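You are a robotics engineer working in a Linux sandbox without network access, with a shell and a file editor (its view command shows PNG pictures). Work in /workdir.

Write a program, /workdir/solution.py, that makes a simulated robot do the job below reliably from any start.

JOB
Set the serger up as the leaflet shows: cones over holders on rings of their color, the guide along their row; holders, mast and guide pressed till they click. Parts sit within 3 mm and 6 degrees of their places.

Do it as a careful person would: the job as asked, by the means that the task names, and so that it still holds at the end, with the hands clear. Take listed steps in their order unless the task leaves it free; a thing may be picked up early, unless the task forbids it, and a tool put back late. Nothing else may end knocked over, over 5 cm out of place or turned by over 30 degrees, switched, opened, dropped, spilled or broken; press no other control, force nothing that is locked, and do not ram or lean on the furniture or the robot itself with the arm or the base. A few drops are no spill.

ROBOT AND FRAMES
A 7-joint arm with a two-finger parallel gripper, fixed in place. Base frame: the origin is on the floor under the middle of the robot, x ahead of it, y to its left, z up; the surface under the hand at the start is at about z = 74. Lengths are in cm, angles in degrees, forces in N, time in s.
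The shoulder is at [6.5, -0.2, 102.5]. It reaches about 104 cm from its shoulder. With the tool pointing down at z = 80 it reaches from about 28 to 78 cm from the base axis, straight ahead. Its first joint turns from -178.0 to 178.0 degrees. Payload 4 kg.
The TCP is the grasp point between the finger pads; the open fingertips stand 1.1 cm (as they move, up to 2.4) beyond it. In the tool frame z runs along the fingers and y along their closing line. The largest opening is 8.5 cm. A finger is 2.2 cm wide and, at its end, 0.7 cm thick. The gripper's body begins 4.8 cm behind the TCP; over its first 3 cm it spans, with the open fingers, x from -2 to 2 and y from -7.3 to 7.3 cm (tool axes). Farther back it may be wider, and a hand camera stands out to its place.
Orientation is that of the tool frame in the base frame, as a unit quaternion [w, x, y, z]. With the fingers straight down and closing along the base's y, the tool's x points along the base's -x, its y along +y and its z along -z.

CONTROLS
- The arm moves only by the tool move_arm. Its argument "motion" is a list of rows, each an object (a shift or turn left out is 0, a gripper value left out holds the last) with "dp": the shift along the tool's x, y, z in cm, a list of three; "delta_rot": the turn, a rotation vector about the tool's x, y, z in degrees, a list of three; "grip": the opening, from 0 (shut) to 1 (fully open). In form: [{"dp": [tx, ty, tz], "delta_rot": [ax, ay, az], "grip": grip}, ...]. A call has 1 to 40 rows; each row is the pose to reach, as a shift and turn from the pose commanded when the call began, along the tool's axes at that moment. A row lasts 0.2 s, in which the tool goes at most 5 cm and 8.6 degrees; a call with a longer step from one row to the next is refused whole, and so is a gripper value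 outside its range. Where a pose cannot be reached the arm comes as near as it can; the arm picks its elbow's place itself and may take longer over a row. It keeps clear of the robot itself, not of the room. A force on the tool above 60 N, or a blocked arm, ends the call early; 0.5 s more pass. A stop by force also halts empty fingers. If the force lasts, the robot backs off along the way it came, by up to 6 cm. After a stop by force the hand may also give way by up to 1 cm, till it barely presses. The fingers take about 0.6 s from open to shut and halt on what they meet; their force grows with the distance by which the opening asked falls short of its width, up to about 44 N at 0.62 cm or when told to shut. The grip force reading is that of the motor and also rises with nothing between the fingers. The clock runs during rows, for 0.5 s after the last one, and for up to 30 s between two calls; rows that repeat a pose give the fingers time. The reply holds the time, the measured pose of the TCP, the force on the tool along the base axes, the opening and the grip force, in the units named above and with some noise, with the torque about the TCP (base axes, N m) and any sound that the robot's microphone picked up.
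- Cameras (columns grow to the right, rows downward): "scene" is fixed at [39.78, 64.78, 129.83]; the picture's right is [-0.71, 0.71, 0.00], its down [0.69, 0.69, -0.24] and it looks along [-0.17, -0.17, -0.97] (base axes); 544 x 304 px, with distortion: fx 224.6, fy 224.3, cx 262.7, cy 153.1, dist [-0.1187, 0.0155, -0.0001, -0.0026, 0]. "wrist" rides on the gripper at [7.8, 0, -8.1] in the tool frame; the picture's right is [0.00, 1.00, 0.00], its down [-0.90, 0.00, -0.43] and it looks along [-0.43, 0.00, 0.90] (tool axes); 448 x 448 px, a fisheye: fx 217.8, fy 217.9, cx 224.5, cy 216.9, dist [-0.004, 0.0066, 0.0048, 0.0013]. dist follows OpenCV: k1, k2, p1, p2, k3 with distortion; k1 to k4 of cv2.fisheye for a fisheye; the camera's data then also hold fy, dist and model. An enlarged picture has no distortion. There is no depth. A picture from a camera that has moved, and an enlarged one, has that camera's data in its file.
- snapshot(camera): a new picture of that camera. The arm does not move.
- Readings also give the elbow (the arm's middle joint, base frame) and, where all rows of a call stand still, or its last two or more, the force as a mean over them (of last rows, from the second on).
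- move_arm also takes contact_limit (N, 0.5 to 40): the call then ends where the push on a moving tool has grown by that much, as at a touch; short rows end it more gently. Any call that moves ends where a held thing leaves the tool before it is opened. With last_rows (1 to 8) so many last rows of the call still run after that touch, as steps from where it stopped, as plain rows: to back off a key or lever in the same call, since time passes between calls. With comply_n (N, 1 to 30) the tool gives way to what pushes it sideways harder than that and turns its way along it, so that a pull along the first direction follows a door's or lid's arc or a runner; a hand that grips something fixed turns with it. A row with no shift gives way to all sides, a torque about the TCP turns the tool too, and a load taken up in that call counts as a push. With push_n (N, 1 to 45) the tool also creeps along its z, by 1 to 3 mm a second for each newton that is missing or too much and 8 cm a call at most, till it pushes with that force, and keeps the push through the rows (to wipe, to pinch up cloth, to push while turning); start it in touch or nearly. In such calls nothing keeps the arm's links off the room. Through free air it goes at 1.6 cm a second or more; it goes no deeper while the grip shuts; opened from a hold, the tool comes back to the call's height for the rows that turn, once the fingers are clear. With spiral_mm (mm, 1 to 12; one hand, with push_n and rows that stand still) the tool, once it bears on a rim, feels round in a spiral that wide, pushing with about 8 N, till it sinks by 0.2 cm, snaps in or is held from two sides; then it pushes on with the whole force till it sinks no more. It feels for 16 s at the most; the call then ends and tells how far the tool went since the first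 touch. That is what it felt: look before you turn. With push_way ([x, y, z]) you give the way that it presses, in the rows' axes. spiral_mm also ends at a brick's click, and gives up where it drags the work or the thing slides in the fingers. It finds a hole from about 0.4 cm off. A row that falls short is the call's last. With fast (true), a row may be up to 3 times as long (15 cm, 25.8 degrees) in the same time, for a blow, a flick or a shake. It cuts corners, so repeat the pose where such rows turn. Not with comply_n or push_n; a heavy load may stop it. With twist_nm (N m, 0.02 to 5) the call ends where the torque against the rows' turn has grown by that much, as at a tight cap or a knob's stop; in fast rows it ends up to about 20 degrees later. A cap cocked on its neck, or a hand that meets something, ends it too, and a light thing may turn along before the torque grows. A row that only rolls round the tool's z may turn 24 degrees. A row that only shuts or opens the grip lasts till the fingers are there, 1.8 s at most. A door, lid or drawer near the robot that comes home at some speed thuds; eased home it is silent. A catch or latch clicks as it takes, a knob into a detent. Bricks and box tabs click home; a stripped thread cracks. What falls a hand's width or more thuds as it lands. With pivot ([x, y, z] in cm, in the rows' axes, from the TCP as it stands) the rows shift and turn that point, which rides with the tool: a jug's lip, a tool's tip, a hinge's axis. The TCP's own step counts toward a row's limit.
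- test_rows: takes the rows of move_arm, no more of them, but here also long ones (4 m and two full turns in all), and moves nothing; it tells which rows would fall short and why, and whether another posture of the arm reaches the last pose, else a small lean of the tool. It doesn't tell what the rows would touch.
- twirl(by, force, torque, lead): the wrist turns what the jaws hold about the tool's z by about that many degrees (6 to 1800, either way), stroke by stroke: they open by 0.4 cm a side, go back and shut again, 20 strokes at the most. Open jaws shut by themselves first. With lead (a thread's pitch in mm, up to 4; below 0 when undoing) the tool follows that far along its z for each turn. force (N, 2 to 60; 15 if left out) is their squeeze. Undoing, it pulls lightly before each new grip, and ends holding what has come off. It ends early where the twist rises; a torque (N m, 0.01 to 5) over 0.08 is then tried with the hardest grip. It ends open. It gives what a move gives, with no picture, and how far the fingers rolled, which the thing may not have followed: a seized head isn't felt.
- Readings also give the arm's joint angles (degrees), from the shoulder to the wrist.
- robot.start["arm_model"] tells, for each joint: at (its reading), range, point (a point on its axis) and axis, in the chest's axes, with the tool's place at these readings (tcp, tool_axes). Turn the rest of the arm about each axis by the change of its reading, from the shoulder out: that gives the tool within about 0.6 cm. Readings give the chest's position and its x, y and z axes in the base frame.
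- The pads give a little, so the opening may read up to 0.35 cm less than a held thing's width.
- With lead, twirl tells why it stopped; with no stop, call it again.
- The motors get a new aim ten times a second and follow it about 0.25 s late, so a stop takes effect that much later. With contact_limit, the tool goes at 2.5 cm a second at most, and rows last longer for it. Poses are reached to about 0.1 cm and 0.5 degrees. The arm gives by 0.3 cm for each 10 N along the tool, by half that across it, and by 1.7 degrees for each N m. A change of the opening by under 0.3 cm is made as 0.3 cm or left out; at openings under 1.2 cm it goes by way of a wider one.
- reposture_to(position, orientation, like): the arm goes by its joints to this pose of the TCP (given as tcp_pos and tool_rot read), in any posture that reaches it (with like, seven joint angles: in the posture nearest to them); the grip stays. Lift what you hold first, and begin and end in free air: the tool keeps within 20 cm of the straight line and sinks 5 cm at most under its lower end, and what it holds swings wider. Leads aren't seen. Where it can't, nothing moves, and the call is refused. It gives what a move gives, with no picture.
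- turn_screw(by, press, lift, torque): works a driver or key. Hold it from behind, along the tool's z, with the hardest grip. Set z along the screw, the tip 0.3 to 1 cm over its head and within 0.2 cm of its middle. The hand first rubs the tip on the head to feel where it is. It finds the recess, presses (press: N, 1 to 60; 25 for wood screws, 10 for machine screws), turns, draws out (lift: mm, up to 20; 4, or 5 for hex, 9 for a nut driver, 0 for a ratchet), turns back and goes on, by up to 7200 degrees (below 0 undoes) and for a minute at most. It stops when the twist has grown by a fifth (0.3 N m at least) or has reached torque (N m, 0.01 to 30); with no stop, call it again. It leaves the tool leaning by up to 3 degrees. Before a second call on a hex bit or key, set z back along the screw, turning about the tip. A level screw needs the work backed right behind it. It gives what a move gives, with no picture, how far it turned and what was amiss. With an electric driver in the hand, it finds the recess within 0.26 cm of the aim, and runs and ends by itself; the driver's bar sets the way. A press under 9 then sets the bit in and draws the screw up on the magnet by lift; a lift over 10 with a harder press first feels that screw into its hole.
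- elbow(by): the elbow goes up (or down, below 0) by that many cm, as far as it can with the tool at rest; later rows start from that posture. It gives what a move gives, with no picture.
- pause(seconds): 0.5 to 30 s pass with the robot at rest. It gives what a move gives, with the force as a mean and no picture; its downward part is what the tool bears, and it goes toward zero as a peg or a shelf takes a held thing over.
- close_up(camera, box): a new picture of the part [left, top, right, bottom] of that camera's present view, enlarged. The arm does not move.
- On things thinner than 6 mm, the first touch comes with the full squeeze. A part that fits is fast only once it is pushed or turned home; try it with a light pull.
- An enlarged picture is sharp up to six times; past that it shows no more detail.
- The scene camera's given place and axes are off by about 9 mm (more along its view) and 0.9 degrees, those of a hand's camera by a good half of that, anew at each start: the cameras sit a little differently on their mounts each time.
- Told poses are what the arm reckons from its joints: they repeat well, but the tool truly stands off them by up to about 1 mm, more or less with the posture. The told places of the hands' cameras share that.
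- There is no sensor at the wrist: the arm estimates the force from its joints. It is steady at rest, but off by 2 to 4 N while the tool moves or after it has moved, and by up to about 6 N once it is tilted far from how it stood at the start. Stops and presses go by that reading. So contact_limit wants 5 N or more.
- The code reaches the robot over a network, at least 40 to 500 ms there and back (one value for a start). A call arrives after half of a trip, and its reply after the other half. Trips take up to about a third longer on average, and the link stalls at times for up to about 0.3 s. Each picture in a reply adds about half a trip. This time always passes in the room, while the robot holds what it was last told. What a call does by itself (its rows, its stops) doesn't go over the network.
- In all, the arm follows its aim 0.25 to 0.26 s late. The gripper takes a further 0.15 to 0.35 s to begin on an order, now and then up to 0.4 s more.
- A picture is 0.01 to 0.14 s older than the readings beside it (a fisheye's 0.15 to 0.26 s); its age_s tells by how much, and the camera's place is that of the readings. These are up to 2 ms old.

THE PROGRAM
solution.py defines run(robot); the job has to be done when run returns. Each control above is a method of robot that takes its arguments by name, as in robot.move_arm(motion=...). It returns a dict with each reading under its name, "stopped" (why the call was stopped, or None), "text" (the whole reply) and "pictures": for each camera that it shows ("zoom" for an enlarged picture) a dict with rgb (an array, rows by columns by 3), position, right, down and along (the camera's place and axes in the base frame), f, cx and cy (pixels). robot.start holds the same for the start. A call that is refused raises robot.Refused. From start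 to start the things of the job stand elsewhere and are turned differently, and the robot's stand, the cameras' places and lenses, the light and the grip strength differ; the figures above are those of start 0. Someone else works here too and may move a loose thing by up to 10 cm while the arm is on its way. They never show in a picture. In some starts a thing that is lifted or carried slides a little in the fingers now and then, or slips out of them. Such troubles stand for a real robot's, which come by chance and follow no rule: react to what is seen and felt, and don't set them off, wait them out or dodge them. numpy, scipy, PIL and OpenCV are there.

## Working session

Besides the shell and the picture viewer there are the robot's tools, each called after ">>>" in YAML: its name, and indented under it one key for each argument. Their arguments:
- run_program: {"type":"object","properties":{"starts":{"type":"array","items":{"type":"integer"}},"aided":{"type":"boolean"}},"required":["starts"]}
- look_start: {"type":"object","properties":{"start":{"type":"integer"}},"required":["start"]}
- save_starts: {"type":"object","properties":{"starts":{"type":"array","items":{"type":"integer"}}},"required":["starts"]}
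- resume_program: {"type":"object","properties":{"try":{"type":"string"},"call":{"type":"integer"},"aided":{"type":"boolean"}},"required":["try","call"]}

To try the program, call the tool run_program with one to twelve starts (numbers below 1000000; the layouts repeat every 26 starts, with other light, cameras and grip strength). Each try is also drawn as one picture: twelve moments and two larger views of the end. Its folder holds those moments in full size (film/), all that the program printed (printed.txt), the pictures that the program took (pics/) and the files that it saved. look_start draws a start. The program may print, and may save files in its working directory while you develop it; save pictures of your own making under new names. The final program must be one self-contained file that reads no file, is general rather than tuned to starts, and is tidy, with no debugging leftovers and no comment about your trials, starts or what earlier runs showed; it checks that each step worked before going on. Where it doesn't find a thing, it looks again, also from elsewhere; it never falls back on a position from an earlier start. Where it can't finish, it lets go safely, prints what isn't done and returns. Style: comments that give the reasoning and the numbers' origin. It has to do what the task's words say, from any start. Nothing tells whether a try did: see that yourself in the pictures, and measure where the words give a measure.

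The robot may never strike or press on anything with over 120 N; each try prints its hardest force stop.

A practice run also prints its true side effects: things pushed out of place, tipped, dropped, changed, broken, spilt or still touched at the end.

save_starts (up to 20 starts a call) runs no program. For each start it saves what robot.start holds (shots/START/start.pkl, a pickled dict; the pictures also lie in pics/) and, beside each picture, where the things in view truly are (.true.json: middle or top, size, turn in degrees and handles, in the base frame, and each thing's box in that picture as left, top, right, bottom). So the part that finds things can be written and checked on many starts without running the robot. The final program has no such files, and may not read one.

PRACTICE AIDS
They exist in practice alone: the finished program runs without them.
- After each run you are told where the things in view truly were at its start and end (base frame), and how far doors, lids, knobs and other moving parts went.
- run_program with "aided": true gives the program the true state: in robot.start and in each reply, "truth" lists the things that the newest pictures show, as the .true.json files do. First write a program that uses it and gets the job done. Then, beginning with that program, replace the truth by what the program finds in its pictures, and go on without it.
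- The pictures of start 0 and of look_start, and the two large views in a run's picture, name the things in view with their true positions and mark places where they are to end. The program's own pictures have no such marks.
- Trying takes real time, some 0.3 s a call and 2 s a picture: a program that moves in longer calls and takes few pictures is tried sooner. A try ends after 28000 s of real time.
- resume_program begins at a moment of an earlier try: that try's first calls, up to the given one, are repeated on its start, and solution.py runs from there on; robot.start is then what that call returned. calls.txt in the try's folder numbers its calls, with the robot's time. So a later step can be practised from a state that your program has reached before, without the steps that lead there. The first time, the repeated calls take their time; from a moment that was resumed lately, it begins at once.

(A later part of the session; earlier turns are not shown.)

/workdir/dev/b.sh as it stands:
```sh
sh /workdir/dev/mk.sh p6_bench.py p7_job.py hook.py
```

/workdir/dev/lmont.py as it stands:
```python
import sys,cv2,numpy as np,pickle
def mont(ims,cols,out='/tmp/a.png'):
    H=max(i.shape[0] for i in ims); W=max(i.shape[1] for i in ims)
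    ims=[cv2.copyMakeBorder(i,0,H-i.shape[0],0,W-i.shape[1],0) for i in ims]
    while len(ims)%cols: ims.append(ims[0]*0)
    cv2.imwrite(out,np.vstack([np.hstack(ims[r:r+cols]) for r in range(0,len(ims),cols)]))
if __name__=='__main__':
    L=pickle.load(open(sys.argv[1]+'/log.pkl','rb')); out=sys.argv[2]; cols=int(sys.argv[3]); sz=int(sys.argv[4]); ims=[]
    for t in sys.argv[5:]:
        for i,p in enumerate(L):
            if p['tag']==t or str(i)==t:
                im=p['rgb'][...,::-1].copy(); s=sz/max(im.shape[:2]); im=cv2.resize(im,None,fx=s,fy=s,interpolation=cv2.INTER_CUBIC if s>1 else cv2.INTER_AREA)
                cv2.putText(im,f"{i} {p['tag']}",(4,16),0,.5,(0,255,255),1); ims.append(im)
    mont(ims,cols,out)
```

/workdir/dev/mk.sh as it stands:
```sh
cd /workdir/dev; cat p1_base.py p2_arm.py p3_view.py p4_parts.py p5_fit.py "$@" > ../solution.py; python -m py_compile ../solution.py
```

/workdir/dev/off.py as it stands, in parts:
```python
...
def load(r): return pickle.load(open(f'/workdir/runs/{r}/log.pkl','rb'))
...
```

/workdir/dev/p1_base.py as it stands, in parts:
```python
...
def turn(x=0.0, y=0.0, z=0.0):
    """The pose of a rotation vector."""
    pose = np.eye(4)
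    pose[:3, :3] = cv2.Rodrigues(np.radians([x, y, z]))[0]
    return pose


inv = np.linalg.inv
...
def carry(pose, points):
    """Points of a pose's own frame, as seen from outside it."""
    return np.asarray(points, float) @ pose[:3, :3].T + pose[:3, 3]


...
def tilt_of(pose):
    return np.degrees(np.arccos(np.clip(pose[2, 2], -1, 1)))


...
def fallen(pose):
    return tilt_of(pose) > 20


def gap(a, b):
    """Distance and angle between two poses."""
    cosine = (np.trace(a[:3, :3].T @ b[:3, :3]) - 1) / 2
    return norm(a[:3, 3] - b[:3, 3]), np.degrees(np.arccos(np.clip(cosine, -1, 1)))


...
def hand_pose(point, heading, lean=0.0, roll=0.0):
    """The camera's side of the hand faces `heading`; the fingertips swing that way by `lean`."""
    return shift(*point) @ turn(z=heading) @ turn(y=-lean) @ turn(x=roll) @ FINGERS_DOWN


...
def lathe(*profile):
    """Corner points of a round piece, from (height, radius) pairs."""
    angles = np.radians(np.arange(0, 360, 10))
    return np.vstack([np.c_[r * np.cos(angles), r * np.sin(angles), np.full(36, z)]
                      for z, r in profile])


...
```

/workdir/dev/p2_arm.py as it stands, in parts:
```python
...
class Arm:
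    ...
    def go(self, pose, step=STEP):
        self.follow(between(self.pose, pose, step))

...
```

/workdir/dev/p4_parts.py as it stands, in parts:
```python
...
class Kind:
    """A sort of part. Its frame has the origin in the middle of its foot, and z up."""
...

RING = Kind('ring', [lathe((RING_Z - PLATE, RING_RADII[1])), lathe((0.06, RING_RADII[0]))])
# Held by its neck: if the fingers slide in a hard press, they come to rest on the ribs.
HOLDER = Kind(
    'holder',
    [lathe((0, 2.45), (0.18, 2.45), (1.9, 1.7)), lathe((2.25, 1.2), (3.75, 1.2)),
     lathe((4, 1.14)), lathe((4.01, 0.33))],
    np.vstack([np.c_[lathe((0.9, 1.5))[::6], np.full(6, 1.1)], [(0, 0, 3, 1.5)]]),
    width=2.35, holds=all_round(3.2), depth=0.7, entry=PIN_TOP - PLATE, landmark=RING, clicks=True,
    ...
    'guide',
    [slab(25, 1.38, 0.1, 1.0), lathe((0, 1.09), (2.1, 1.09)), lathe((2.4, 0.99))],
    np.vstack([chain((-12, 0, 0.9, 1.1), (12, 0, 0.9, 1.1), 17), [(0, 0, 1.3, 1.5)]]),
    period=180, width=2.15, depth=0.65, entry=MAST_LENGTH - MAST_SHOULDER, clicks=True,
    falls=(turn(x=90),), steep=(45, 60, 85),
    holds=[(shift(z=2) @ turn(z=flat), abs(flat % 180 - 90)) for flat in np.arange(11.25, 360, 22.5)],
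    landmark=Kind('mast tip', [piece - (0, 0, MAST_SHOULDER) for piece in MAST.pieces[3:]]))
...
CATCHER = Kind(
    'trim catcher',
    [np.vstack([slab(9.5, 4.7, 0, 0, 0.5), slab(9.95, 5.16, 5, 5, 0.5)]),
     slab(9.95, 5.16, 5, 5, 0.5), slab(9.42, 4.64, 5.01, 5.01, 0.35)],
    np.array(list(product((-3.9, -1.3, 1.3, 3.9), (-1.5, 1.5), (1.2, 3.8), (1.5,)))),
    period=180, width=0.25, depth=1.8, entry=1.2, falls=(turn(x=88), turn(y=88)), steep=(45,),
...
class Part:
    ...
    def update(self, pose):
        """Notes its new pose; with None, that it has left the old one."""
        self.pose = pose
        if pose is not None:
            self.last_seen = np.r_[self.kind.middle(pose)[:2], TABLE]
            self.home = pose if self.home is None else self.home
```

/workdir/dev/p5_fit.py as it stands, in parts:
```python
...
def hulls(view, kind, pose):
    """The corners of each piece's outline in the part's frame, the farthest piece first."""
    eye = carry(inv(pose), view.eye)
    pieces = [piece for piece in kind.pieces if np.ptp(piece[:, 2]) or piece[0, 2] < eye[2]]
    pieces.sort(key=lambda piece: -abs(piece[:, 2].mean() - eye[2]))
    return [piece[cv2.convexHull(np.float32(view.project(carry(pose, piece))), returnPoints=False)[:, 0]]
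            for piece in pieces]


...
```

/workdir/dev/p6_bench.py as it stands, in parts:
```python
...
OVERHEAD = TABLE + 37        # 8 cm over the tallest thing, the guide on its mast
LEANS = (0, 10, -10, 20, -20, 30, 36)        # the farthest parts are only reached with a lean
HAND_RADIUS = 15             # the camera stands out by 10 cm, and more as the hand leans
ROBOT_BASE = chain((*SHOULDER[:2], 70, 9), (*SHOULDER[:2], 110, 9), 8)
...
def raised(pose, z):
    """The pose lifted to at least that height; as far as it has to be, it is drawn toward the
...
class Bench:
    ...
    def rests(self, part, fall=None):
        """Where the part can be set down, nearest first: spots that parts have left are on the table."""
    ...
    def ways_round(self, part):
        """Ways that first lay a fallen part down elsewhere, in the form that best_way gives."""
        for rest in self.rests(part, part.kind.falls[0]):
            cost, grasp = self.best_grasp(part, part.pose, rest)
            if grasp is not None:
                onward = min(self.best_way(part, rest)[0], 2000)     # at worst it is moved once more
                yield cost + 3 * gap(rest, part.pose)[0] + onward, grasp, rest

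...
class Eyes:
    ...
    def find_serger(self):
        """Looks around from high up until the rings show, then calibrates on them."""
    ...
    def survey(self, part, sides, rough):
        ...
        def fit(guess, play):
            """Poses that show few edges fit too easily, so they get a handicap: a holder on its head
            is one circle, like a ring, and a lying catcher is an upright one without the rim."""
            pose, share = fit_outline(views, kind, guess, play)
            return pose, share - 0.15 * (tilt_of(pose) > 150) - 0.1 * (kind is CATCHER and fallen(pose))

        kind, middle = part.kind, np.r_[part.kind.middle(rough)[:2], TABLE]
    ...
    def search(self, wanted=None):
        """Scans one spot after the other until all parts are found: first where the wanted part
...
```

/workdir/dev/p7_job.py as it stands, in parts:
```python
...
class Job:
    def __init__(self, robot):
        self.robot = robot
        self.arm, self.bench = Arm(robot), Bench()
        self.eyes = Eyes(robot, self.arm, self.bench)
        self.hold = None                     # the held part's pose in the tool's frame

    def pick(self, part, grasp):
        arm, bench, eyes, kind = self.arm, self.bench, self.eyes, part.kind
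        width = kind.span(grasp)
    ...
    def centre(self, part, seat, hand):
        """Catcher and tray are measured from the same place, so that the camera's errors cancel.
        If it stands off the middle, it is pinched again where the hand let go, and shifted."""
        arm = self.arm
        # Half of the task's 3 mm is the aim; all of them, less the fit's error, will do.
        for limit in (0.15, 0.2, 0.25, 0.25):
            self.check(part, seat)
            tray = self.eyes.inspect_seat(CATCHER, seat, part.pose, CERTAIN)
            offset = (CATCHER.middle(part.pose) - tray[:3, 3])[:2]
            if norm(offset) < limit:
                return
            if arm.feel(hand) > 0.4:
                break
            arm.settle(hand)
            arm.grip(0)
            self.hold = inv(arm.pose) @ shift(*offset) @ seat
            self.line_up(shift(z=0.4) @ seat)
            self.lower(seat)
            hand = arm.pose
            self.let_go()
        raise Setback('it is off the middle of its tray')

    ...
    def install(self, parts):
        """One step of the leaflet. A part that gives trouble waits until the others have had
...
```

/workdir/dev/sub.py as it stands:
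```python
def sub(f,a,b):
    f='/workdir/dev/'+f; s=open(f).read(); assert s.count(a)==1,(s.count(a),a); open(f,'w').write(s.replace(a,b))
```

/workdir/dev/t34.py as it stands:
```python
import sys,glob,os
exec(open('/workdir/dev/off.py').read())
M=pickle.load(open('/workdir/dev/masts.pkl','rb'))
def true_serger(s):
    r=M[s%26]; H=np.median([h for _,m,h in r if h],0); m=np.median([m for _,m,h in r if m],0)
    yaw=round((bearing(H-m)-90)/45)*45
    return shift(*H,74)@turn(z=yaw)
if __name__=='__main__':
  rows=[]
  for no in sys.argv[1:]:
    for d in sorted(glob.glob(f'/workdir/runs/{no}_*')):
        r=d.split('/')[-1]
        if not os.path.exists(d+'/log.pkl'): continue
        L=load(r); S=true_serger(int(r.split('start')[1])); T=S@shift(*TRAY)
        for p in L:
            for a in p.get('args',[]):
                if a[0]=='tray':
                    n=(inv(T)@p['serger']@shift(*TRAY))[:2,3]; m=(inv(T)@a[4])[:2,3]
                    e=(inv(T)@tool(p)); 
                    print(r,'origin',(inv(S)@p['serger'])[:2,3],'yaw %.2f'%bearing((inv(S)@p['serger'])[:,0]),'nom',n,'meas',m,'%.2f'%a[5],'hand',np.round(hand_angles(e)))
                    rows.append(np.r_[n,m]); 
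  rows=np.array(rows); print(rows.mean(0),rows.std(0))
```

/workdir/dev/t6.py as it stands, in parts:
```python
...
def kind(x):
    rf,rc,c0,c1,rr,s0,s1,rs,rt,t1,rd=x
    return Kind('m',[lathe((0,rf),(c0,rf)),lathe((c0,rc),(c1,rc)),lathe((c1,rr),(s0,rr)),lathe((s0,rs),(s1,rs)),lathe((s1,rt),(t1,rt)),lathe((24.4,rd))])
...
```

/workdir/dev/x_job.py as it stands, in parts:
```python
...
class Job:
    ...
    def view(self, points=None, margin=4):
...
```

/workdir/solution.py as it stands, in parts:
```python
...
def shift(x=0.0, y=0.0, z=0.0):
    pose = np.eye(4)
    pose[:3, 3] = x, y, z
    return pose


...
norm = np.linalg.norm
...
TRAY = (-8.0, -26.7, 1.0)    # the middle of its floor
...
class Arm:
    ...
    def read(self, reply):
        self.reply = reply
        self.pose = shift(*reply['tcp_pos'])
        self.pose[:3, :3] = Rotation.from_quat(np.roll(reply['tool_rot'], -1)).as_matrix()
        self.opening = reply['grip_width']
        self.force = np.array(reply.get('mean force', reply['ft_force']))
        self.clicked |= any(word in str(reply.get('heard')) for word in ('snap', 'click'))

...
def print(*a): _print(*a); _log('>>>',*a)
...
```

```bash
cd /workdir/dev; python - <<'E'
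from sub import sub
sub('p7_job.py',"(0.15, 0.2, 0.25, 0.25)","(0.15, 0.2, 0.25)")
E
sh mk.sh p6_bench.py p7_job.py; cd ..; wc solution.py; awk 'length>110' solution.py; grep -nE "truth|pickle|open\(|DROP|_log" solution.py; cp solution.py dev/final_v5.py
cat > dev/ev.py <<'E'
# ev.py START x y ... : distance (mm) of the catcher's middle from the tray's
import sys
exec(open('/workdir/dev/t34.py').read().split("if __name")[0])
a=list(map(float,sys.argv[1:]))
for s,x,y in zip(a[::3],a[1::3],a[2::3]):
    T=true_serger(int(s))@shift(*TRAY); print(int(s),'%.1f mm'%(10*norm(T[:2,3]-(x,y))),end='; ')
E
```

```text
 1517  9313 74132 solution.py
```

>>> run_program:
  starts: [154,155,156,157,158,159,160,161,162,163,164,165]

```text
start 154: the program ran to its end; ended at 773 s after 450 calls; force stops 0; side effects: none; picture: runs/067_start154/film.png
truly, at the start (base frame, cm): serger cone middle [58.1, 8.8, 79.6], turned -144.0 degrees; serger cone middle [68.3, 12.8, 79.6], turned -4.0 degrees; serger cone middle [82.0, -2.9, 79.6], turned -140.0 degrees; serger cone middle [77.3, 6.6, 79.6], turned -7.0 degrees; trim catcher middle [24.6, -58.0, 76.5], turned -150.0 degrees; cone holder middle [54.2, 0.4, 76.0], turned -173.0 degrees; cone holder middle [42.1, -4.8, 76.0], turned 107.0 degrees; cone holder middle [62.7, -6.4, 76.0], turned -88.0 degrees; cone holder middle [75.1, -20.9, 76.0], turned -4.0 degrees; thread mast middle [88.5, -10.5, 87.0], turned -133.0 degrees; thread guide middle [35.5, -50.2, 75.2], turned -68.0 degrees
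truly, at the end (base frame, cm): serger cone middle [46.6, -9.9, 82.8], turned -175.0 degrees; serger cone middle [52.1, -15.3, 82.8], turned -19.0 degrees; serger cone middle [57.4, -20.6, 82.8], turned 145.0 degrees; serger cone middle [62.8, -26.0, 82.8], turned -82.0 degrees; trim catcher middle [30.2, -31.1, 77.5], turned 135.0 degrees; thread mast middle [51.3, -21.2, 89.8], turned 120.0 degrees; thread guide middle [51.3, -21.2, 101.5], turned -44.0 degrees
The serger is set up.

start 155: the program ran to its end; ended at 1572 s after 648 calls; force stops 0; side effects: none; picture: runs/067_start155/film.png
truly, at the start (base frame, cm): serger cone middle [36.4, 40.5, 79.6], turned 64.0 degrees; serger cone middle [56.5, 47.7, 79.6], turned -56.0 degrees; serger cone middle [56.7, 25.6, 79.6], turned 177.0 degrees; serger cone middle [41.4, 24.8, 79.6], turned 68.0 degrees; trim catcher middle [57.9, -38.9, 76.5], turned -115.0 degrees; cone holder middle [46.5, 34.3, 76.0], turned -41.0 degrees; cone holder middle [50.9, 15.1, 76.0], turned -47.0 degrees; cone holder middle [33.8, 6.9, 76.0], turned 76.0 degrees; cone holder middle [66.7, 15.4, 76.0], turned -175.0 degrees; thread mast middle [68.1, 35.4, 87.0], turned -72.0 degrees; thread guide middle [48.7, -27.6, 75.2], turned 14.0 degrees
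truly, at the end (base frame, cm): serger cone middle [40.0, 6.0, 82.8], turned 19.0 degrees; serger cone middle [47.6, 6.0, 82.8], turned -73.0 degrees; serger cone middle [55.2, 6.0, 82.8], turned -169.0 degrees; serger cone middle [62.8, 6.0, 82.8], turned 82.0 degrees; thread mast middle [51.3, 1.3, 89.8], turned 0.0 degrees; thread guide middle [46.2, -21.7, 76.2], turned 0.0 degrees
holder: it slipped out of the fingers
red cone: things are no longer where they were
red cone: it slipped out of the fingers
guide: it slipped out of the fingers
guide: the fingers did not close on it
guide: the fingers did not close on it
guide: the fingers did not close on it
guide: the fingers did not close on it
guide: the fingers did not close on it
guide: the fingers did not close on it
guide: the fingers did not close on it
guide: the fingers did not close on it
guide: the fingers did not close on it
guide: the fingers did not close on it
Stopped: the guide could not be seated.
Not in place: trim catcher, guide

start 156: the program ran to its end; ended at 614 s after 400 calls; force stops 0; side effects: none; picture: runs/067_start156/film.png
truly, at the start (base frame, cm): serger cone middle [9.2, 78.3, 79.6], turned 28.0 degrees; serger cone middle [10.4, 64.3, 79.6], turned -37.0 degrees; serger cone middle [11.0, 46.4, 79.6], turned 48.0 degrees; serger cone middle [17.5, 55.6, 79.6], turned 43.0 degrees; trim catcher middle [65.6, 27.8, 76.5], turned 20.0 degrees; cone holder middle [-1.7, 66.0, 76.0], turned 37.0 degrees; cone holder middle [21.8, 45.1, 76.0], turned -30.0 degrees; cone holder middle [52.5, 58.2, 76.0], turned -32.0 degrees; cone holder middle [30.1, 53.3, 76.0], turned -51.0 degrees; thread mast middle [24.8, 69.8, 87.0], turned -48.0 degrees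; thread guide middle [69.1, 8.8, 75.2], turned 33.0 degrees
truly, at the end (base frame, cm): serger cone middle [27.5, 36.0, 82.8], turned -31.0 degrees; serger cone middle [32.9, 41.4, 82.8], turned -82.0 degrees; serger cone middle [38.2, 46.8, 82.8], turned 48.0 degrees; serger cone middle [43.5, 52.1, 82.8], turned 58.0 degrees; trim catcher middle [48.7, 19.5, 77.5], turned 45.0 degrees; thread mast middle [38.9, 40.7, 89.8], turned 30.0 degrees; thread guide middle [38.9, 40.7, 101.5], turned 45.0 degrees; mast block middle [24.9, 69.8, 75.7], turned -48.0 degrees
The serger is set up.

start 157: the program ran to its end; ended at 948 s after 524 calls; force stops 0; side effects: none; picture: runs/067_start157/film.png
truly, at the start (base frame, cm): serger cone middle [40.2, 24.3, 79.6], turned -55.0 degrees; serger cone middle [67.7, 36.5, 79.6], turned 62.0 degrees; serger cone middle [42.0, 43.1, 79.6], turned 38.0 degrees; serger cone middle [54.4, 36.4, 79.6], turned -39.0 degrees; trim catcher middle [53.2, -51.1, 76.5], turned 37.0 degrees; cone holder middle [46.1, 9.8, 76.0], turned 124.0 degrees; cone holder middle [51.5, 20.1, 76.0], turned -15.0 degrees; cone holder middle [61.0, 11.2, 76.0], turned 38.0 degrees; cone holder middle [71.3, 9.5, 76.0], turned -147.0 degrees; thread mast middle [63.1, 24.5, 87.0], turned -95.0 degrees; thread guide middle [50.3, -34.9, 75.2], turned 0.0 degrees; mast block middle [63.1, 24.5, 75.7], turned -95.0 degrees
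truly, at the end (base frame, cm): serger cone middle [45.0, 1.1, 82.8], turned -84.0 degrees; serger cone middle [52.5, 1.0, 82.8], turned 32.0 degrees; serger cone middle [60.1, 1.1, 82.8], turned 69.0 degrees; serger cone middle [67.7, 1.0, 82.8], turned -7.0 degrees; trim catcher middle [48.3, -25.8, 77.5], turned -180.0 degrees; thread mast middle [56.3, -3.7, 89.8], turned -33.0 degrees; thread guide middle [56.3, -3.7, 101.5], turned 0.0 degrees; mast block middle [63.1, 24.6, 75.7], turned -95.0 degrees
blue cone: it slipped out of the fingers
green cone: things are no longer where they were
trim catcher: it slipped out of the fingers
trim catcher: it slipped out of the fingers
The serger is set up.

start 158: the program ran to its end; ended at 700 s after 406 calls; force stops 0; side effects: none; picture: runs/067_start158/film.png
truly, at the start (base frame, cm): serger cone middle [91.6, 5.5, 79.6], turned 178.0 degrees; serger cone middle [70.9, 14.0, 79.6], turned 119.0 degrees; serger cone middle [57.8, 1.4, 79.6], turned -35.0 degrees; serger cone middle [79.7, 8.7, 79.6], turned -149.0 degrees; trim catcher middle [39.1, -53.5, 76.5], turned -152.0 degrees; cone holder middle [53.3, -7.7, 76.0], turned 77.0 degrees; cone holder middle [58.0, 13.4, 76.0], turned 146.0 degrees; cone holder middle [62.4, -13.6, 76.0], turned 91.0 degrees; cone holder middle [78.2, -8.7, 76.0], turned 119.0 degrees; thread mast middle [73.8, -0.2, 87.0], turned -136.0 degrees; thread guide middle [45.0, -45.3, 75.2], turned 142.0 degrees
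truly, at the end (base frame, cm): serger cone middle [46.7, -9.8, 82.8], turned 133.0 degrees; serger cone middle [52.1, -15.2, 82.8], turned 90.0 degrees; serger cone middle [57.4, -20.6, 82.8], turned -35.0 degrees; serger cone middle [62.8, -26.0, 82.8], turned 136.0 degrees; trim catcher middle [30.1, -31.1, 77.5], turned 135.0 degrees; thread mast middle [51.3, -21.2, 89.8], turned -90.0 degrees; thread guide middle [51.3, -21.2, 101.5], turned 135.0 degrees; mast block middle [73.8, -0.2, 75.7], turned -136.0 degrees
holder: things are no longer where they were
The serger is set up.

start 159: the program ran to its end; ended at 643 s after 395 calls; force stops 0; side effects: none; picture: runs/067_start159/film.png
truly, at the start (base frame, cm): serger cone middle [11.8, 41.6, 79.6], turned -103.0 degrees; serger cone middle [6.1, 78.9, 79.6], turned 1.0 degrees; serger cone middle [26.4, 62.2, 79.6], turned 120.0 degrees; serger cone middle [0.1, 69.7, 79.6], turned 33.0 degrees; trim catcher middle [70.3, 19.2, 76.5], turned -90.0 degrees; cone holder middle [6.1, 56.0, 76.0], turned -24.0 degrees; cone holder middle [0.5, 50.2, 76.0], turned 27.0 degrees; cone holder middle [-10.8, 68.6, 76.0], turned 121.0 degrees; cone holder middle [17.4, 52.1, 76.0], turned -33.0 degrees; thread mast middle [15.0, 69.5, 87.0], turned -35.0 degrees; thread guide middle [54.1, 21.2, 75.2], turned -137.0 degrees
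truly, at the end (base frame, cm): serger cone middle [20.3, 36.0, 82.8], turned -103.0 degrees; serger cone middle [25.8, 41.4, 82.8], turned -44.0 degrees; serger cone middle [31.2, 46.8, 82.8], turned 135.0 degrees; serger cone middle [36.6, 52.2, 82.8], turned -42.0 degrees; trim catcher middle [41.8, 19.5, 77.5], turned 45.0 degrees; thread mast middle [31.8, 40.7, 89.8], turned -150.0 degrees; thread guide middle [31.8, 40.7, 101.5], turned 46.0 degrees; mast block middle [15.1, 69.6, 75.7], turned -35.0 degrees
The serger is set up.

start 160: the program ran to its end; ended at 801 s after 425 calls; force stops 0; side effects: none; picture: runs/067_start160/film.png
truly, at the start (base frame, cm): serger cone middle [48.6, 46.4, 79.6], turned 168.0 degrees; serger cone middle [36.1, 51.3, 79.6], turned 159.0 degrees; serger cone middle [35.7, 40.9, 79.6], turned 62.0 degrees; serger cone middle [64.4, 52.9, 79.6], turned 177.0 degrees; trim catcher middle [46.4, -22.1, 76.5], turned 130.0 degrees; cone holder middle [51.5, 25.5, 76.0], turned 139.0 degrees; cone holder middle [38.3, 24.4, 76.0], turned -15.0 degrees; cone holder middle [53.6, 37.1, 76.0], turned -96.0 degrees; cone holder middle [66.5, 30.0, 76.0], turned -108.0 degrees; thread mast middle [64.1, 41.7, 87.0], turned -96.0 degrees; thread guide middle [62.5, -22.2, 75.2], turned 112.0 degrees
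truly, at the end (base frame, cm): serger cone middle [39.9, 16.0, 82.8], turned 153.0 degrees; serger cone middle [47.5, 16.1, 82.8], turned 114.0 degrees; serger cone middle [55.1, 16.0, 82.8], turned 65.0 degrees; serger cone middle [62.7, 16.1, 82.8], turned 118.0 degrees; trim catcher middle [43.2, -10.8, 77.5], turned 0.0 degrees; thread mast middle [51.3, 11.3, 89.8], turned -30.0 degrees; thread guide middle [51.3, 11.3, 101.5], turned 0.0 degrees; mast block middle [64.1, 41.7, 75.7], turned -96.0 degrees
green cone: it slipped out of the fingers
The serger is set up.

start 161: the program ran to its end; ended at 765 s after 435 calls; force stops 0; side effects: none; picture: runs/067_start161/film.png
truly, at the start (base frame, cm): serger cone middle [43.6, 45.7, 79.6], turned -133.0 degrees; serger cone middle [52.9, 34.1, 79.6], turned -110.0 degrees; serger cone middle [32.6, 43.9, 79.6], turned 130.0 degrees; serger cone middle [63.6, 58.3, 79.6], turned 103.0 degrees; trim catcher middle [47.6, -24.3, 76.5], turned -144.0 degrees; cone holder middle [43.3, 35.8, 76.0], turned 160.0 degrees; cone holder middle [30.1, 16.4, 76.0], turned -26.0 degrees; cone holder middle [52.2, 60.8, 76.0], turned 129.0 degrees; cone holder middle [67.8, 39.9, 76.0], turned 42.0 degrees; thread mast middle [58.2, 46.4, 87.0], turned -81.0 degrees; thread guide middle [53.7, -13.6, 75.2], turned 2.0 degrees
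truly, at the end (base frame, cm): serger cone middle [39.9, 21.0, 82.8], turned -148.0 degrees; serger cone middle [47.6, 21.1, 82.8], turned -110.0 degrees; serger cone middle [55.1, 21.1, 82.8], turned 115.0 degrees; serger cone middle [62.7, 21.0, 82.8], turned -30.0 degrees; trim catcher middle [43.3, -5.7, 77.5], turned 179.0 degrees; thread mast middle [51.3, 16.3, 89.8], turned -31.0 degrees; thread guide middle [51.3, 16.3, 101.5], turned 0.0 degrees; mast block middle [58.2, 46.4, 75.7], turned -81.0 degrees
blue cone: it slipped out of the fingers
blue cone: it slipped out of the fingers
The serger is set up.

start 162: the program ran to its end; ended at 768 s after 418 calls; force stops 0; side effects: none; picture: runs/067_start162/film.png
truly, at the start (base frame, cm): serger cone middle [42.4, 58.8, 79.6], turned 34.0 degrees; serger cone middle [42.4, 26.6, 79.6], turned 116.0 degrees; serger cone middle [66.6, 45.1, 79.6], turned 15.0 degrees; serger cone middle [42.8, 48.5, 79.6], turned 131.0 degrees; trim catcher middle [40.0, -32.1, 76.5], turned 33.0 degrees; cone holder middle [54.7, 23.2, 76.0], turned -121.0 degrees; cone holder middle [32.8, 40.2, 76.0], turned -151.0 degrees; cone holder middle [66.8, 26.0, 76.0], turned -98.0 degrees; cone holder middle [63.7, 36.3, 76.0], turned 170.0 degrees; thread mast middle [51.5, 37.0, 87.0], turned -90.0 degrees; thread guide middle [65.2, -20.2, 75.2], turned 1.0 degrees
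truly, at the end (base frame, cm): serger cone middle [40.0, 16.1, 82.8], turned 36.0 degrees; serger cone middle [47.5, 16.0, 82.8], turned 101.0 degrees; serger cone middle [55.2, 16.1, 82.8], turned -30.0 degrees; serger cone middle [62.8, 16.1, 82.8], turned 117.0 degrees; trim catcher middle [43.3, -10.7, 77.5], turned 0.0 degrees; thread mast middle [51.3, 11.3, 89.8], turned -45.0 degrees; thread guide middle [51.3, 11.3, 101.5], turned 0.0 degrees; mast block middle [51.4, 37.0, 75.7], turned -90.0 degrees
yellow cone: things are no longer where they were
The serger is set up.

start 163: the program ran to its end; ended at 666 s after 400 calls; force stops 0; side effects: none; picture: runs/067_start163/film.png
truly, at the start (base frame, cm): serger cone middle [58.0, 53.4, 79.6], turned -15.0 degrees; serger cone middle [34.2, 44.9, 79.6], turned -23.0 degrees; serger cone middle [48.1, 43.3, 79.6], turned 94.0 degrees; serger cone middle [40.9, 35.0, 79.6], turned 2.0 degrees; trim catcher middle [38.8, -32.2, 76.5], turned -129.0 degrees; cone holder middle [33.9, 23.7, 76.0], turned 129.0 degrees; cone holder middle [47.4, 26.6, 76.0], turned 9.0 degrees; cone holder middle [51.0, 18.1, 76.0], turned 3.0 degrees; cone holder middle [60.3, 19.4, 76.0], turned 37.0 degrees; thread mast middle [57.9, 32.2, 87.0], turned -67.0 degrees; thread guide middle [49.6, -21.5, 75.2], turned 12.0 degrees; mast block middle [57.9, 32.2, 75.7], turned -67.0 degrees; leaflet middle [78.4, 30.1, 87.3], turned -88.0 degrees
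truly, at the end (base frame, cm): serger cone middle [40.0, 11.1, 82.8], turned -60.0 degrees; serger cone middle [47.5, 11.0, 82.8], turned -68.0 degrees; serger cone middle [55.2, 11.0, 82.8], turned 93.0 degrees; serger cone middle [62.8, 11.0, 82.8], turned 2.0 degrees; trim catcher middle [43.2, -15.6, 77.5], turned 180.0 degrees; thread mast middle [51.3, 6.3, 89.8], turned -15.0 degrees; thread guide middle [51.3, 6.3, 101.5], turned 0.0 degrees; mast block middle [57.9, 32.2, 75.7], turned -67.0 degrees
The serger is set up.

start 164: the program ran to its end; ended at 719 s after 411 calls; force stops 0; side effects: none; picture: runs/067_start164/film.png
truly, at the start (base frame, cm): serger cone middle [62.7, -1.6, 79.6], turned -129.0 degrees; serger cone middle [86.6, -6.1, 79.6], turned -140.0 degrees; serger cone middle [65.2, -18.7, 79.6], turned -168.0 degrees; serger cone middle [77.6, 3.4, 79.6], turned -34.0 degrees; trim catcher middle [25.0, -59.2, 76.5], turned 39.0 degrees; cone holder middle [71.0, 12.2, 76.0], turned 2.0 degrees; cone holder middle [55.2, -10.5, 76.0], turned -140.0 degrees; cone holder middle [70.2, -27.1, 76.0], turned -67.0 degrees; cone holder middle [72.1, -6.8, 76.0], turned -41.0 degrees; thread mast middle [82.7, -15.1, 87.0], turned -133.0 degrees; thread guide middle [31.0, -50.2, 75.2], turned 142.0 degrees
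truly, at the end (base frame, cm): serger cone middle [46.5, -16.9, 82.8], turned -144.0 degrees; serger cone middle [52.1, -22.3, 82.8], turned -170.0 degrees; serger cone middle [57.4, -27.7, 82.8], turned -152.0 degrees; serger cone middle [62.8, -33.0, 82.8], turned -109.0 degrees; trim catcher middle [30.1, -38.2, 77.5], turned -45.0 degrees; thread mast middle [51.3, -28.3, 89.8], turned 118.0 degrees; thread guide middle [51.3, -28.3, 101.5], turned -44.0 degrees; mast block middle [82.6, -15.1, 75.7], turned -133.0 degrees
The serger is set up.

start 165: the program ran to its end; ended at 653 s after 399 calls; force stops 0; side effects: none; picture: runs/067_start165/film.png
truly, at the start (base frame, cm): serger cone middle [61.6, 58.8, 79.6], turned 109.0 degrees; serger cone middle [52.4, 33.9, 79.6], turned -90.0 degrees; serger cone middle [48.3, 45.6, 79.6], turned -62.0 degrees; serger cone middle [46.0, 56.0, 79.6], turned 108.0 degrees; trim catcher middle [56.3, -34.5, 76.5], turned -66.0 degrees; cone holder middle [37.5, 27.0, 76.0], turned 48.0 degrees; cone holder middle [71.0, 25.9, 76.0], turned -106.0 degrees; cone holder middle [46.9, 23.0, 76.0], turned -2.0 degrees; cone holder middle [60.7, 29.0, 76.0], turned 95.0 degrees; thread mast middle [59.9, 44.3, 87.0], turned -53.0 degrees; thread guide middle [60.8, -17.6, 75.2], turned 3.0 degrees
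truly, at the end (base frame, cm): serger cone middle [39.9, 16.0, 82.8], turned 64.0 degrees; serger cone middle [47.6, 16.1, 82.8], turned -74.0 degrees; serger cone middle [55.2, 16.0, 82.8], turned -62.0 degrees; serger cone middle [62.7, 16.0, 82.8], turned 93.0 degrees; trim catcher middle [43.2, -10.7, 77.5], turned 179.0 degrees; thread mast middle [51.3, 11.3, 89.8], turned 15.0 degrees; thread guide middle [51.3, 11.3, 101.5], turned 180.0 degrees; mast block middle [59.9, 44.2, 75.7], turned -53.0 degrees
holder: things are no longer where they were
The serger is set up.
```

```bash
cd /workdir; cmp solution.py dev/final_v5.py && echo same; python dev/ev.py 154 30.2 -31.1 156 48.7 19.5 157 48.3 -25.8 158 30.1 -31.1 159 41.8 19.5 160 43.2 -10.8 161 43.3 -5.7 162 43.3 -10.7 163 43.2 -15.6 164 30.1 -38.2 165 43.2 -10.7; echo; ls runs/067_start155 runs/067_start155/film; ls runs/067_start155/pics | tail -30; tail -40 runs/067_start155/calls.txt | cut -c1-250
```

```text
same
154 0.9 mm; 156 1.0 mm; 157 1.0 mm; 158 0.3 mm; 159 0.8 mm; 160 1.4 mm; 161 0.0 mm; 162 0.0 mm; 163 1.4 mm; 164 0.2 mm; 165 1.0 mm; 
runs/067_start155:
calls.txt
film
film.png
pics
printed.txt
solution.py

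runs/067_start155/film:
00_0s.png
01_46s.png
02_110s.png
03_155s.png
04_227s.png
05_361s.png
06_502s.png
07_787s.png
08_940s.png
09_1110s.png
10_1382s.png
11_1572s.png
671_zoom.json
671_zoom.png
675_zoom.json
675_zoom.png
676_zoom.json
676_zoom.png
678_zoom.json
678_zoom.png
679_zoom.json
679_zoom.png
687_zoom.json
687_zoom.png
689_zoom.json
689_zoom.png
690_zoom.json
690_zoom.png
692_zoom.json
692_zoom.png
694_zoom.json
694_zoom.png
696_zoom.json
696_zoom.png
700_zoom.json
700_zoom.png
701_zoom.json
701_zoom.png
703_zoom.json
703_zoom.png
704_zoom.json
704_zoom.png
609 1405.7 s close_up
610 1420.7 s move_arm
611 1420.7 s close_up
612 1432.9 s move_arm
613 1433.0 s close_up
614 1461.1 s move_arm
615 1464.7 s move_arm
616 1464.8 s close_up
617 1465.0 s close_up
618 1467.7 s move_arm
619 1467.8 s close_up
620 1467.9 s close_up
621 1469.8 s move_arm
622 1471.2 s move_arm
623 1472.4 s move_arm
624 1474.2 s move_arm
625 1478.9 s move_arm
626 1479.9 s move_arm
627 1481.7 s move_arm
628 1481.8 s close_up
629 1483.7 s move_arm
630 1483.8 s close_up
631 1484.0 s close_up
632 1503.4 s move_arm
633 1503.5 s close_up
634 1518.9 s move_arm
635 1519.0 s close_up
636 1532.0 s move_arm
637 1532.1 s close_up
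638 1559.6 s move_arm
639 1562.8 s move_arm
640 1562.9 s close_up
641 1563.1 s close_up
642 1565.8 s move_arm
643 1565.9 s close_up
644 1566.1 s close_up
645 1567.8 s move_arm
646 1569.2 s move_arm
647 1570.6 s move_arm
648 1572.4 s move_arm
```

View /workdir/runs/067_start155/film.png

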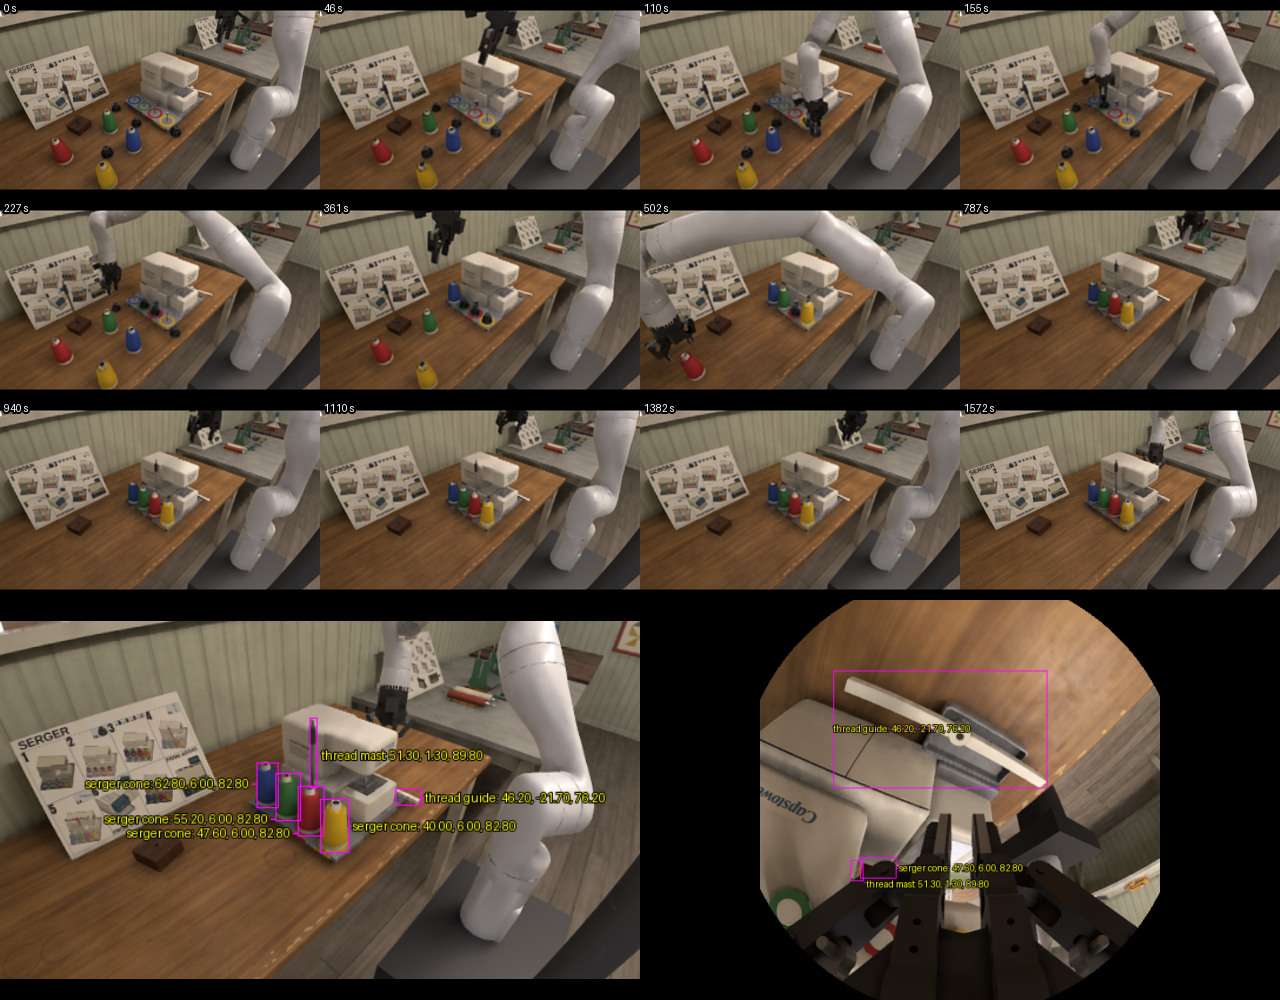

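```bash
cd /workdir; awk '$2>660 && $2<830' runs/067_start155/calls.txt | tr '\n' ';' | cut -c1-2500; echo; python - <<'E'
import cv2,glob,json,sys
sys.path.insert(0,'/workdir/dev')
from lmont import mont
fs=sorted(glob.glob('/workdir/runs/067_start155/pics/*.png'))[-12:]
ims=[]
for f in fs:
    im=cv2.resize(cv2.imread(f),(320,320)); j=json.load(open(f[:-3]+'json')); cv2.putText(im,f.split('/')[-1][:3]+' '+str([round(x) for x in j['position']]),(3,13),0,.45,(0,255,255),1); ims.append(im)
mont(ims,4,'/tmp/a.png')
E
```

```text
404 669.7 s move_arm;405 669.8 s close_up;406 694.3 s move_arm;407 697.9 s move_arm;408 698.0 s close_up;409 698.1 s close_up;410 701.0 s move_arm;411 701.1 s close_up;412 701.3 s close_up;413 703.2 s move_arm;414 704.2 s move_arm;415 705.2 s move_arm;416 706.6 s move_arm;417 708.0 s move_arm;418 709.8 s move_arm;419 714.4 s move_arm;420 715.5 s move_arm;421 717.2 s move_arm;422 717.3 s close_up;423 719.2 s move_arm;424 719.3 s close_up;425 719.5 s close_up;426 737.5 s move_arm;427 737.6 s close_up;428 751.0 s move_arm;429 751.1 s close_up;430 762.4 s move_arm;431 762.5 s close_up;432 787.3 s move_arm;433 792.0 s move_arm;434 793.1 s move_arm;435 793.2 s close_up;436 793.4 s close_up;437 796.3 s move_arm;438 796.4 s close_up;439 796.5 s close_up;440 798.2 s move_arm;441 799.2 s move_arm;442 800.2 s move_arm;443 801.2 s move_arm;444 802.2 s move_arm;445 803.6 s move_arm;446 805.0 s move_arm;447 806.9 s move_arm;448 811.5 s move_arm;449 813.3 s move_arm;450 815.3 s move_arm;451 815.4 s close_up;452 817.2 s move_arm;453 817.4 s close_up;454 817.5 s close_up;
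```

View /tmp/a.png

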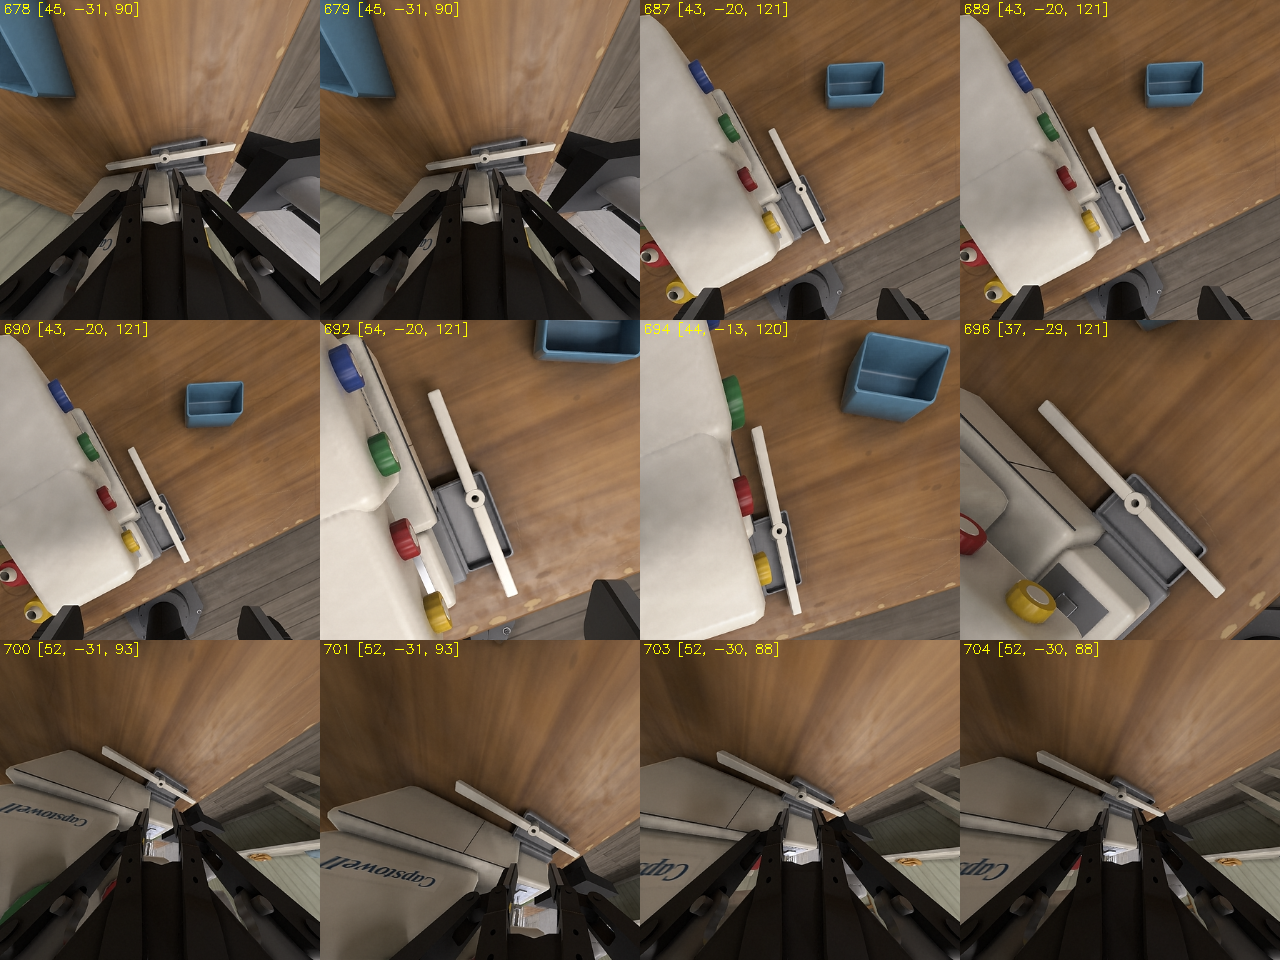

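```bash
cd /workdir/dev; cat res.py drop.py cfg.py; python - <<'E'
from sub import sub
sub('p5_fit.py','''    """The corners of each piece's outline in the part's frame, the farthest piece first."""
    eye = carry(inv(pose), view.eye)
    pieces = [piece for piece in kind.pieces if np.ptp(piece[:, 2]) or piece[0, 2] < eye[2]]
''','''    """The corners of each piece's outline in the part's frame, the farthest piece first. Flat
    pieces show from above only, and those under the foot from below."""
    eye = carry(inv(pose), view.eye)
    pieces = [piece for piece in kind.pieces
              if np.ptp(piece[:, 2]) or 0 < piece[0, 2] < eye[2] or eye[2] < piece[0, 2] < 0]
''')
sub('p4_parts.py','''lathe((2.4, 0.99))],''','''lathe((2.4, 0.99)), lathe((-0.01, 0.44))],''')
sub('p4_parts.py','''    falls=(turn(x=90),), steep=(45, 60, 85),
''','''    falls=(turn(x=90), turn(x=180)), steep=(45, 60, 85),
    clasps=[hand_pose((0, 0, 0.9), heading, 180 + lean) for heading, lean in product((0, 180), LEANS)],
''')
sub('p6_bench.py','''LEANS = (0, 10, -10, 20, -20, 30, 36)        # the farthest parts are only reached with a lean
''','')
sub('p4_parts.py','''RING = Kind(''','''LEANS = (0, 10, -10, 20, -20, 30, 36)        # the farthest parts are only reached with a lean
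RING = Kind(''')
sub('p6_bench.py','''            return pose, share - 0.15 * (tilt_of(pose) > 150) - 0.1 * (kind is CATCHER and fallen(pose))
''','''            handicaps = {HOLDER: 0.15 * on_its_head(pose), CATCHER: 0.1 * fallen(pose)}
            return pose, share - handicaps.get(kind, 0)
''')
sub('p1_base.py','''def gap(a, b):''','''def on_its_head(pose):
    return tilt_of(pose) > 150


def gap(a, b):''')
sub('p6_bench.py','''        for rest in self.rests(part, part.kind.falls[0]):
''','''        fall = part.kind.falls[0]
        if part is self.guide and on_its_head(part.pose):
            fall = turn(x=140)               # a finger would get under it; past 30 degrees it topples
        for rest in self.rests(part, fall):
''')
sub('p7_job.py','''        self.hold = None
        self.arm.go(raised(''','''        self.hold = None
        if abs(self.arm.pose[2, 1]) > 0.5:   # the lower finger would lift the part again
            self.arm.go(self.arm.pose @ shift(z=-3), step=1.0)
        self.arm.go(raised(''')
E
cat > gd.py <<'E'
def _work(s):
    b=s.bench; s.eyes.find_serger()
    for p in b.holders+b.cones+[b.mast]:
        p.update(p.seat); p.seated=True; p.home=None
    for p,xy in zip(b.cones+b.holders,[(36.4,40.5),(56.5,47.7),(56.7,25.6),(41.4,24.8),(46.5,34.3),(50.9,15.1),(33.8,6.9),(66.7,15.4)]): p.home=shift(*xy,74)
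    b.guide.update(shift(48.7,-27.6,74)@turn(z=14)); b.guide.tried.append(np.eye(4)); b.guide.seated=True
    s.eyes.search()
    b.guide.seated=False; b.guide.update(None)
    s.install([b.guide]); s.install([b.catcher])
Job.work=_work
E
sh mk.sh p6_bench.py p7_job.py hook.py gd.py
```

```text
def _work(s):
    b=s.bench; s.arm.grip(8.5); s.eyes.find_serger()
    for h in b.holders[1:]: h.update(h.seat); h.seated=True; h.home=shift(*_HOMES.pop(),74)
    s.eyes.search(); s.install(b.holders[:1])
_HOMES=[(67.8,39.9),(43.3,35.8),(52.2,60.8)]
Job.work=_work
_run2=run
def run(robot):
    robot.start=dict(robot.pause(seconds=0.5)); robot.start['pictures']=robot.snapshot(camera='wrist')['pictures']; _run2(robot)
# development only: lets chosen parts go in mid-carry, once each
_rs=np.random.default_rng(); _done=set(); _co=Job.carry_over
def _carry(s,part,place):
    if not fallen(part.pose) and part.kind.name in DROP and part not in _done and sum(q.kind is part.kind for q in _done)<DROP[part.kind.name]:
        _done.add(part); f=s.arm.follow
        def follow(poses):
            del s.arm.follow
            d=np.cumsum([gap(a,b)[0] for a,b in zip([s.arm.pose]+poses,poses)]); n=int(np.clip(np.searchsorted(d,_rs.uniform(-5,32)),1,len(poses)-1))
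            s.arm.send(poses[:n]+poses[n-1:n]); s.arm.send([s.arm.pose]*4,grip=s.arm.opening+3); s.arm.held_width=None
            raise Setback('DROPPED')
        s.arm.follow=follow
    return _co(s,part,place)
Job.carry_over=_carry
_in=Job.install
def _inst(s,parts):
    try: _in(s,parts)
    except Lost as e:
        print('LOST',e)
        for q in parts: q.seated=True
        for q in parts:
            if q.pose is None: q.pose=shift(0,0,-50); q.seated=True
        if parts[0].kind is MAST: s.bench.guide.skip=1
Job.install=lambda s,parts: None if hasattr(parts[0],'skip') else _inst(s,parts)
SETBACKS=8
_p1=print; _lastmsg=[None]
def print(*a):
    if a==_lastmsg[0] or 'DROPPED' in str(a): _log('>>>',*a)
    else: _p1(*a)
    _lastmsg[0]=a
DROP={'trim catcher':1}
```

>>> resume_program:
  try: "067_start155"
  call: 421
  aided: true

```text
start 155: the program crashed; ended at 717 s after 0 calls; force stops 0; side effects: none; picture: runs/068_start155/film.png
truly, at the start (base frame, cm): serger cone middle [36.4, 40.5, 79.6], turned 64.0 degrees; serger cone middle [56.5, 47.7, 79.6], turned -56.0 degrees; serger cone middle [56.7, 25.6, 79.6], turned 177.0 degrees; serger cone middle [41.4, 24.8, 79.6], turned 68.0 degrees; trim catcher middle [57.9, -38.9, 76.5], turned -115.0 degrees; cone holder middle [46.5, 34.3, 76.0], turned -41.0 degrees; cone holder middle [50.9, 15.1, 76.0], turned -47.0 degrees; cone holder middle [33.8, 6.9, 76.0], turned 76.0 degrees; cone holder middle [66.7, 15.4, 76.0], turned -175.0 degrees; thread mast middle [68.1, 35.4, 87.0], turned -72.0 degrees; thread guide middle [48.7, -27.6, 75.2], turned 14.0 degrees
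truly, at the end (base frame, cm): serger cone middle [40.0, 6.0, 82.8], turned 19.0 degrees; serger cone middle [47.6, 6.0, 82.8], turned -73.0 degrees; serger cone middle [55.2, 6.0, 82.8], turned -169.0 degrees; serger cone middle [62.8, 6.0, 82.8], turned 82.0 degrees; trim catcher middle [57.9, -38.9, 76.5], turned -115.0 degrees; thread mast middle [51.3, 1.3, 89.8], turned 0.0 degrees; thread guide middle [46.2, -21.7, 76.2], turned 0.0 degrees
Traceback (most recent call last):
  File "solution.py", line 1583, in run
    try: _run(_Spy(robot))
         ~~~~^^^^^^^^^^^^^
  File "solution.py", line 1524, in run
    job = Job(robot)
  File "solution.py", line 1578, in _i
    def _i(s,*a): _JOB.append(s); _init(s,*a)
                                  ~~~~~^^^^^^
  File "solution.py", line 1261, in __init__
    self.eyes = Eyes(robot, self.arm, self.bench)
                ~~~~^^^^^^^^^^^^^^^^^^^^^^^^^^^^^
  File "solution.py", line 1048, in __init__
    self.lens = View(robot.start['pictures']['wrist'], self.mount)
                     ~~~~~~~~~~~~~~~~~~~~~~~^^^^^^^^^
KeyError: 'wrist'
```

```bash
cd /workdir/dev; tail -3 res.py >> gd.py; sed -i 's/b=s.bench; s.eyes.find_serger()/b=s.bench; s.arm.grip(8.5); s.eyes.find_serger()/' gd.py; sh mk.sh p6_bench.py p7_job.py hook.py gd.py
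```

```text
(no output)
```

>>> resume_program:
  try: "067_start155"
  call: 421
  aided: true

```text
start 155: the program ran to its end; ended at 759 s after 21 calls; force stops 0; side effects: none; picture: runs/069_start155/film.png
truly, at the start (base frame, cm): serger cone middle [36.4, 40.5, 79.6], turned 64.0 degrees; serger cone middle [56.5, 47.7, 79.6], turned -56.0 degrees; serger cone middle [56.7, 25.6, 79.6], turned 177.0 degrees; serger cone middle [41.4, 24.8, 79.6], turned 68.0 degrees; trim catcher middle [57.9, -38.9, 76.5], turned -115.0 degrees; cone holder middle [46.5, 34.3, 76.0], turned -41.0 degrees; cone holder middle [50.9, 15.1, 76.0], turned -47.0 degrees; cone holder middle [33.8, 6.9, 76.0], turned 76.0 degrees; cone holder middle [66.7, 15.4, 76.0], turned -175.0 degrees; thread mast middle [68.1, 35.4, 87.0], turned -72.0 degrees; thread guide middle [48.7, -27.6, 75.2], turned 14.0 degrees
truly, at the end (base frame, cm): serger cone middle [40.0, 6.0, 82.8], turned 19.0 degrees; serger cone middle [47.6, 6.0, 82.8], turned -73.0 degrees; serger cone middle [55.2, 6.0, 82.8], turned -169.0 degrees; serger cone middle [62.8, 6.0, 82.8], turned 82.0 degrees; thread mast middle [51.3, 1.3, 89.8], turned 0.0 degrees
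Stopped: the serger's rings are nowhere to be seen.
Not in place: mast, yellow cone, red cone, green cone, blue cone, trim catcher, guide, holder, holder, holder, holder
```

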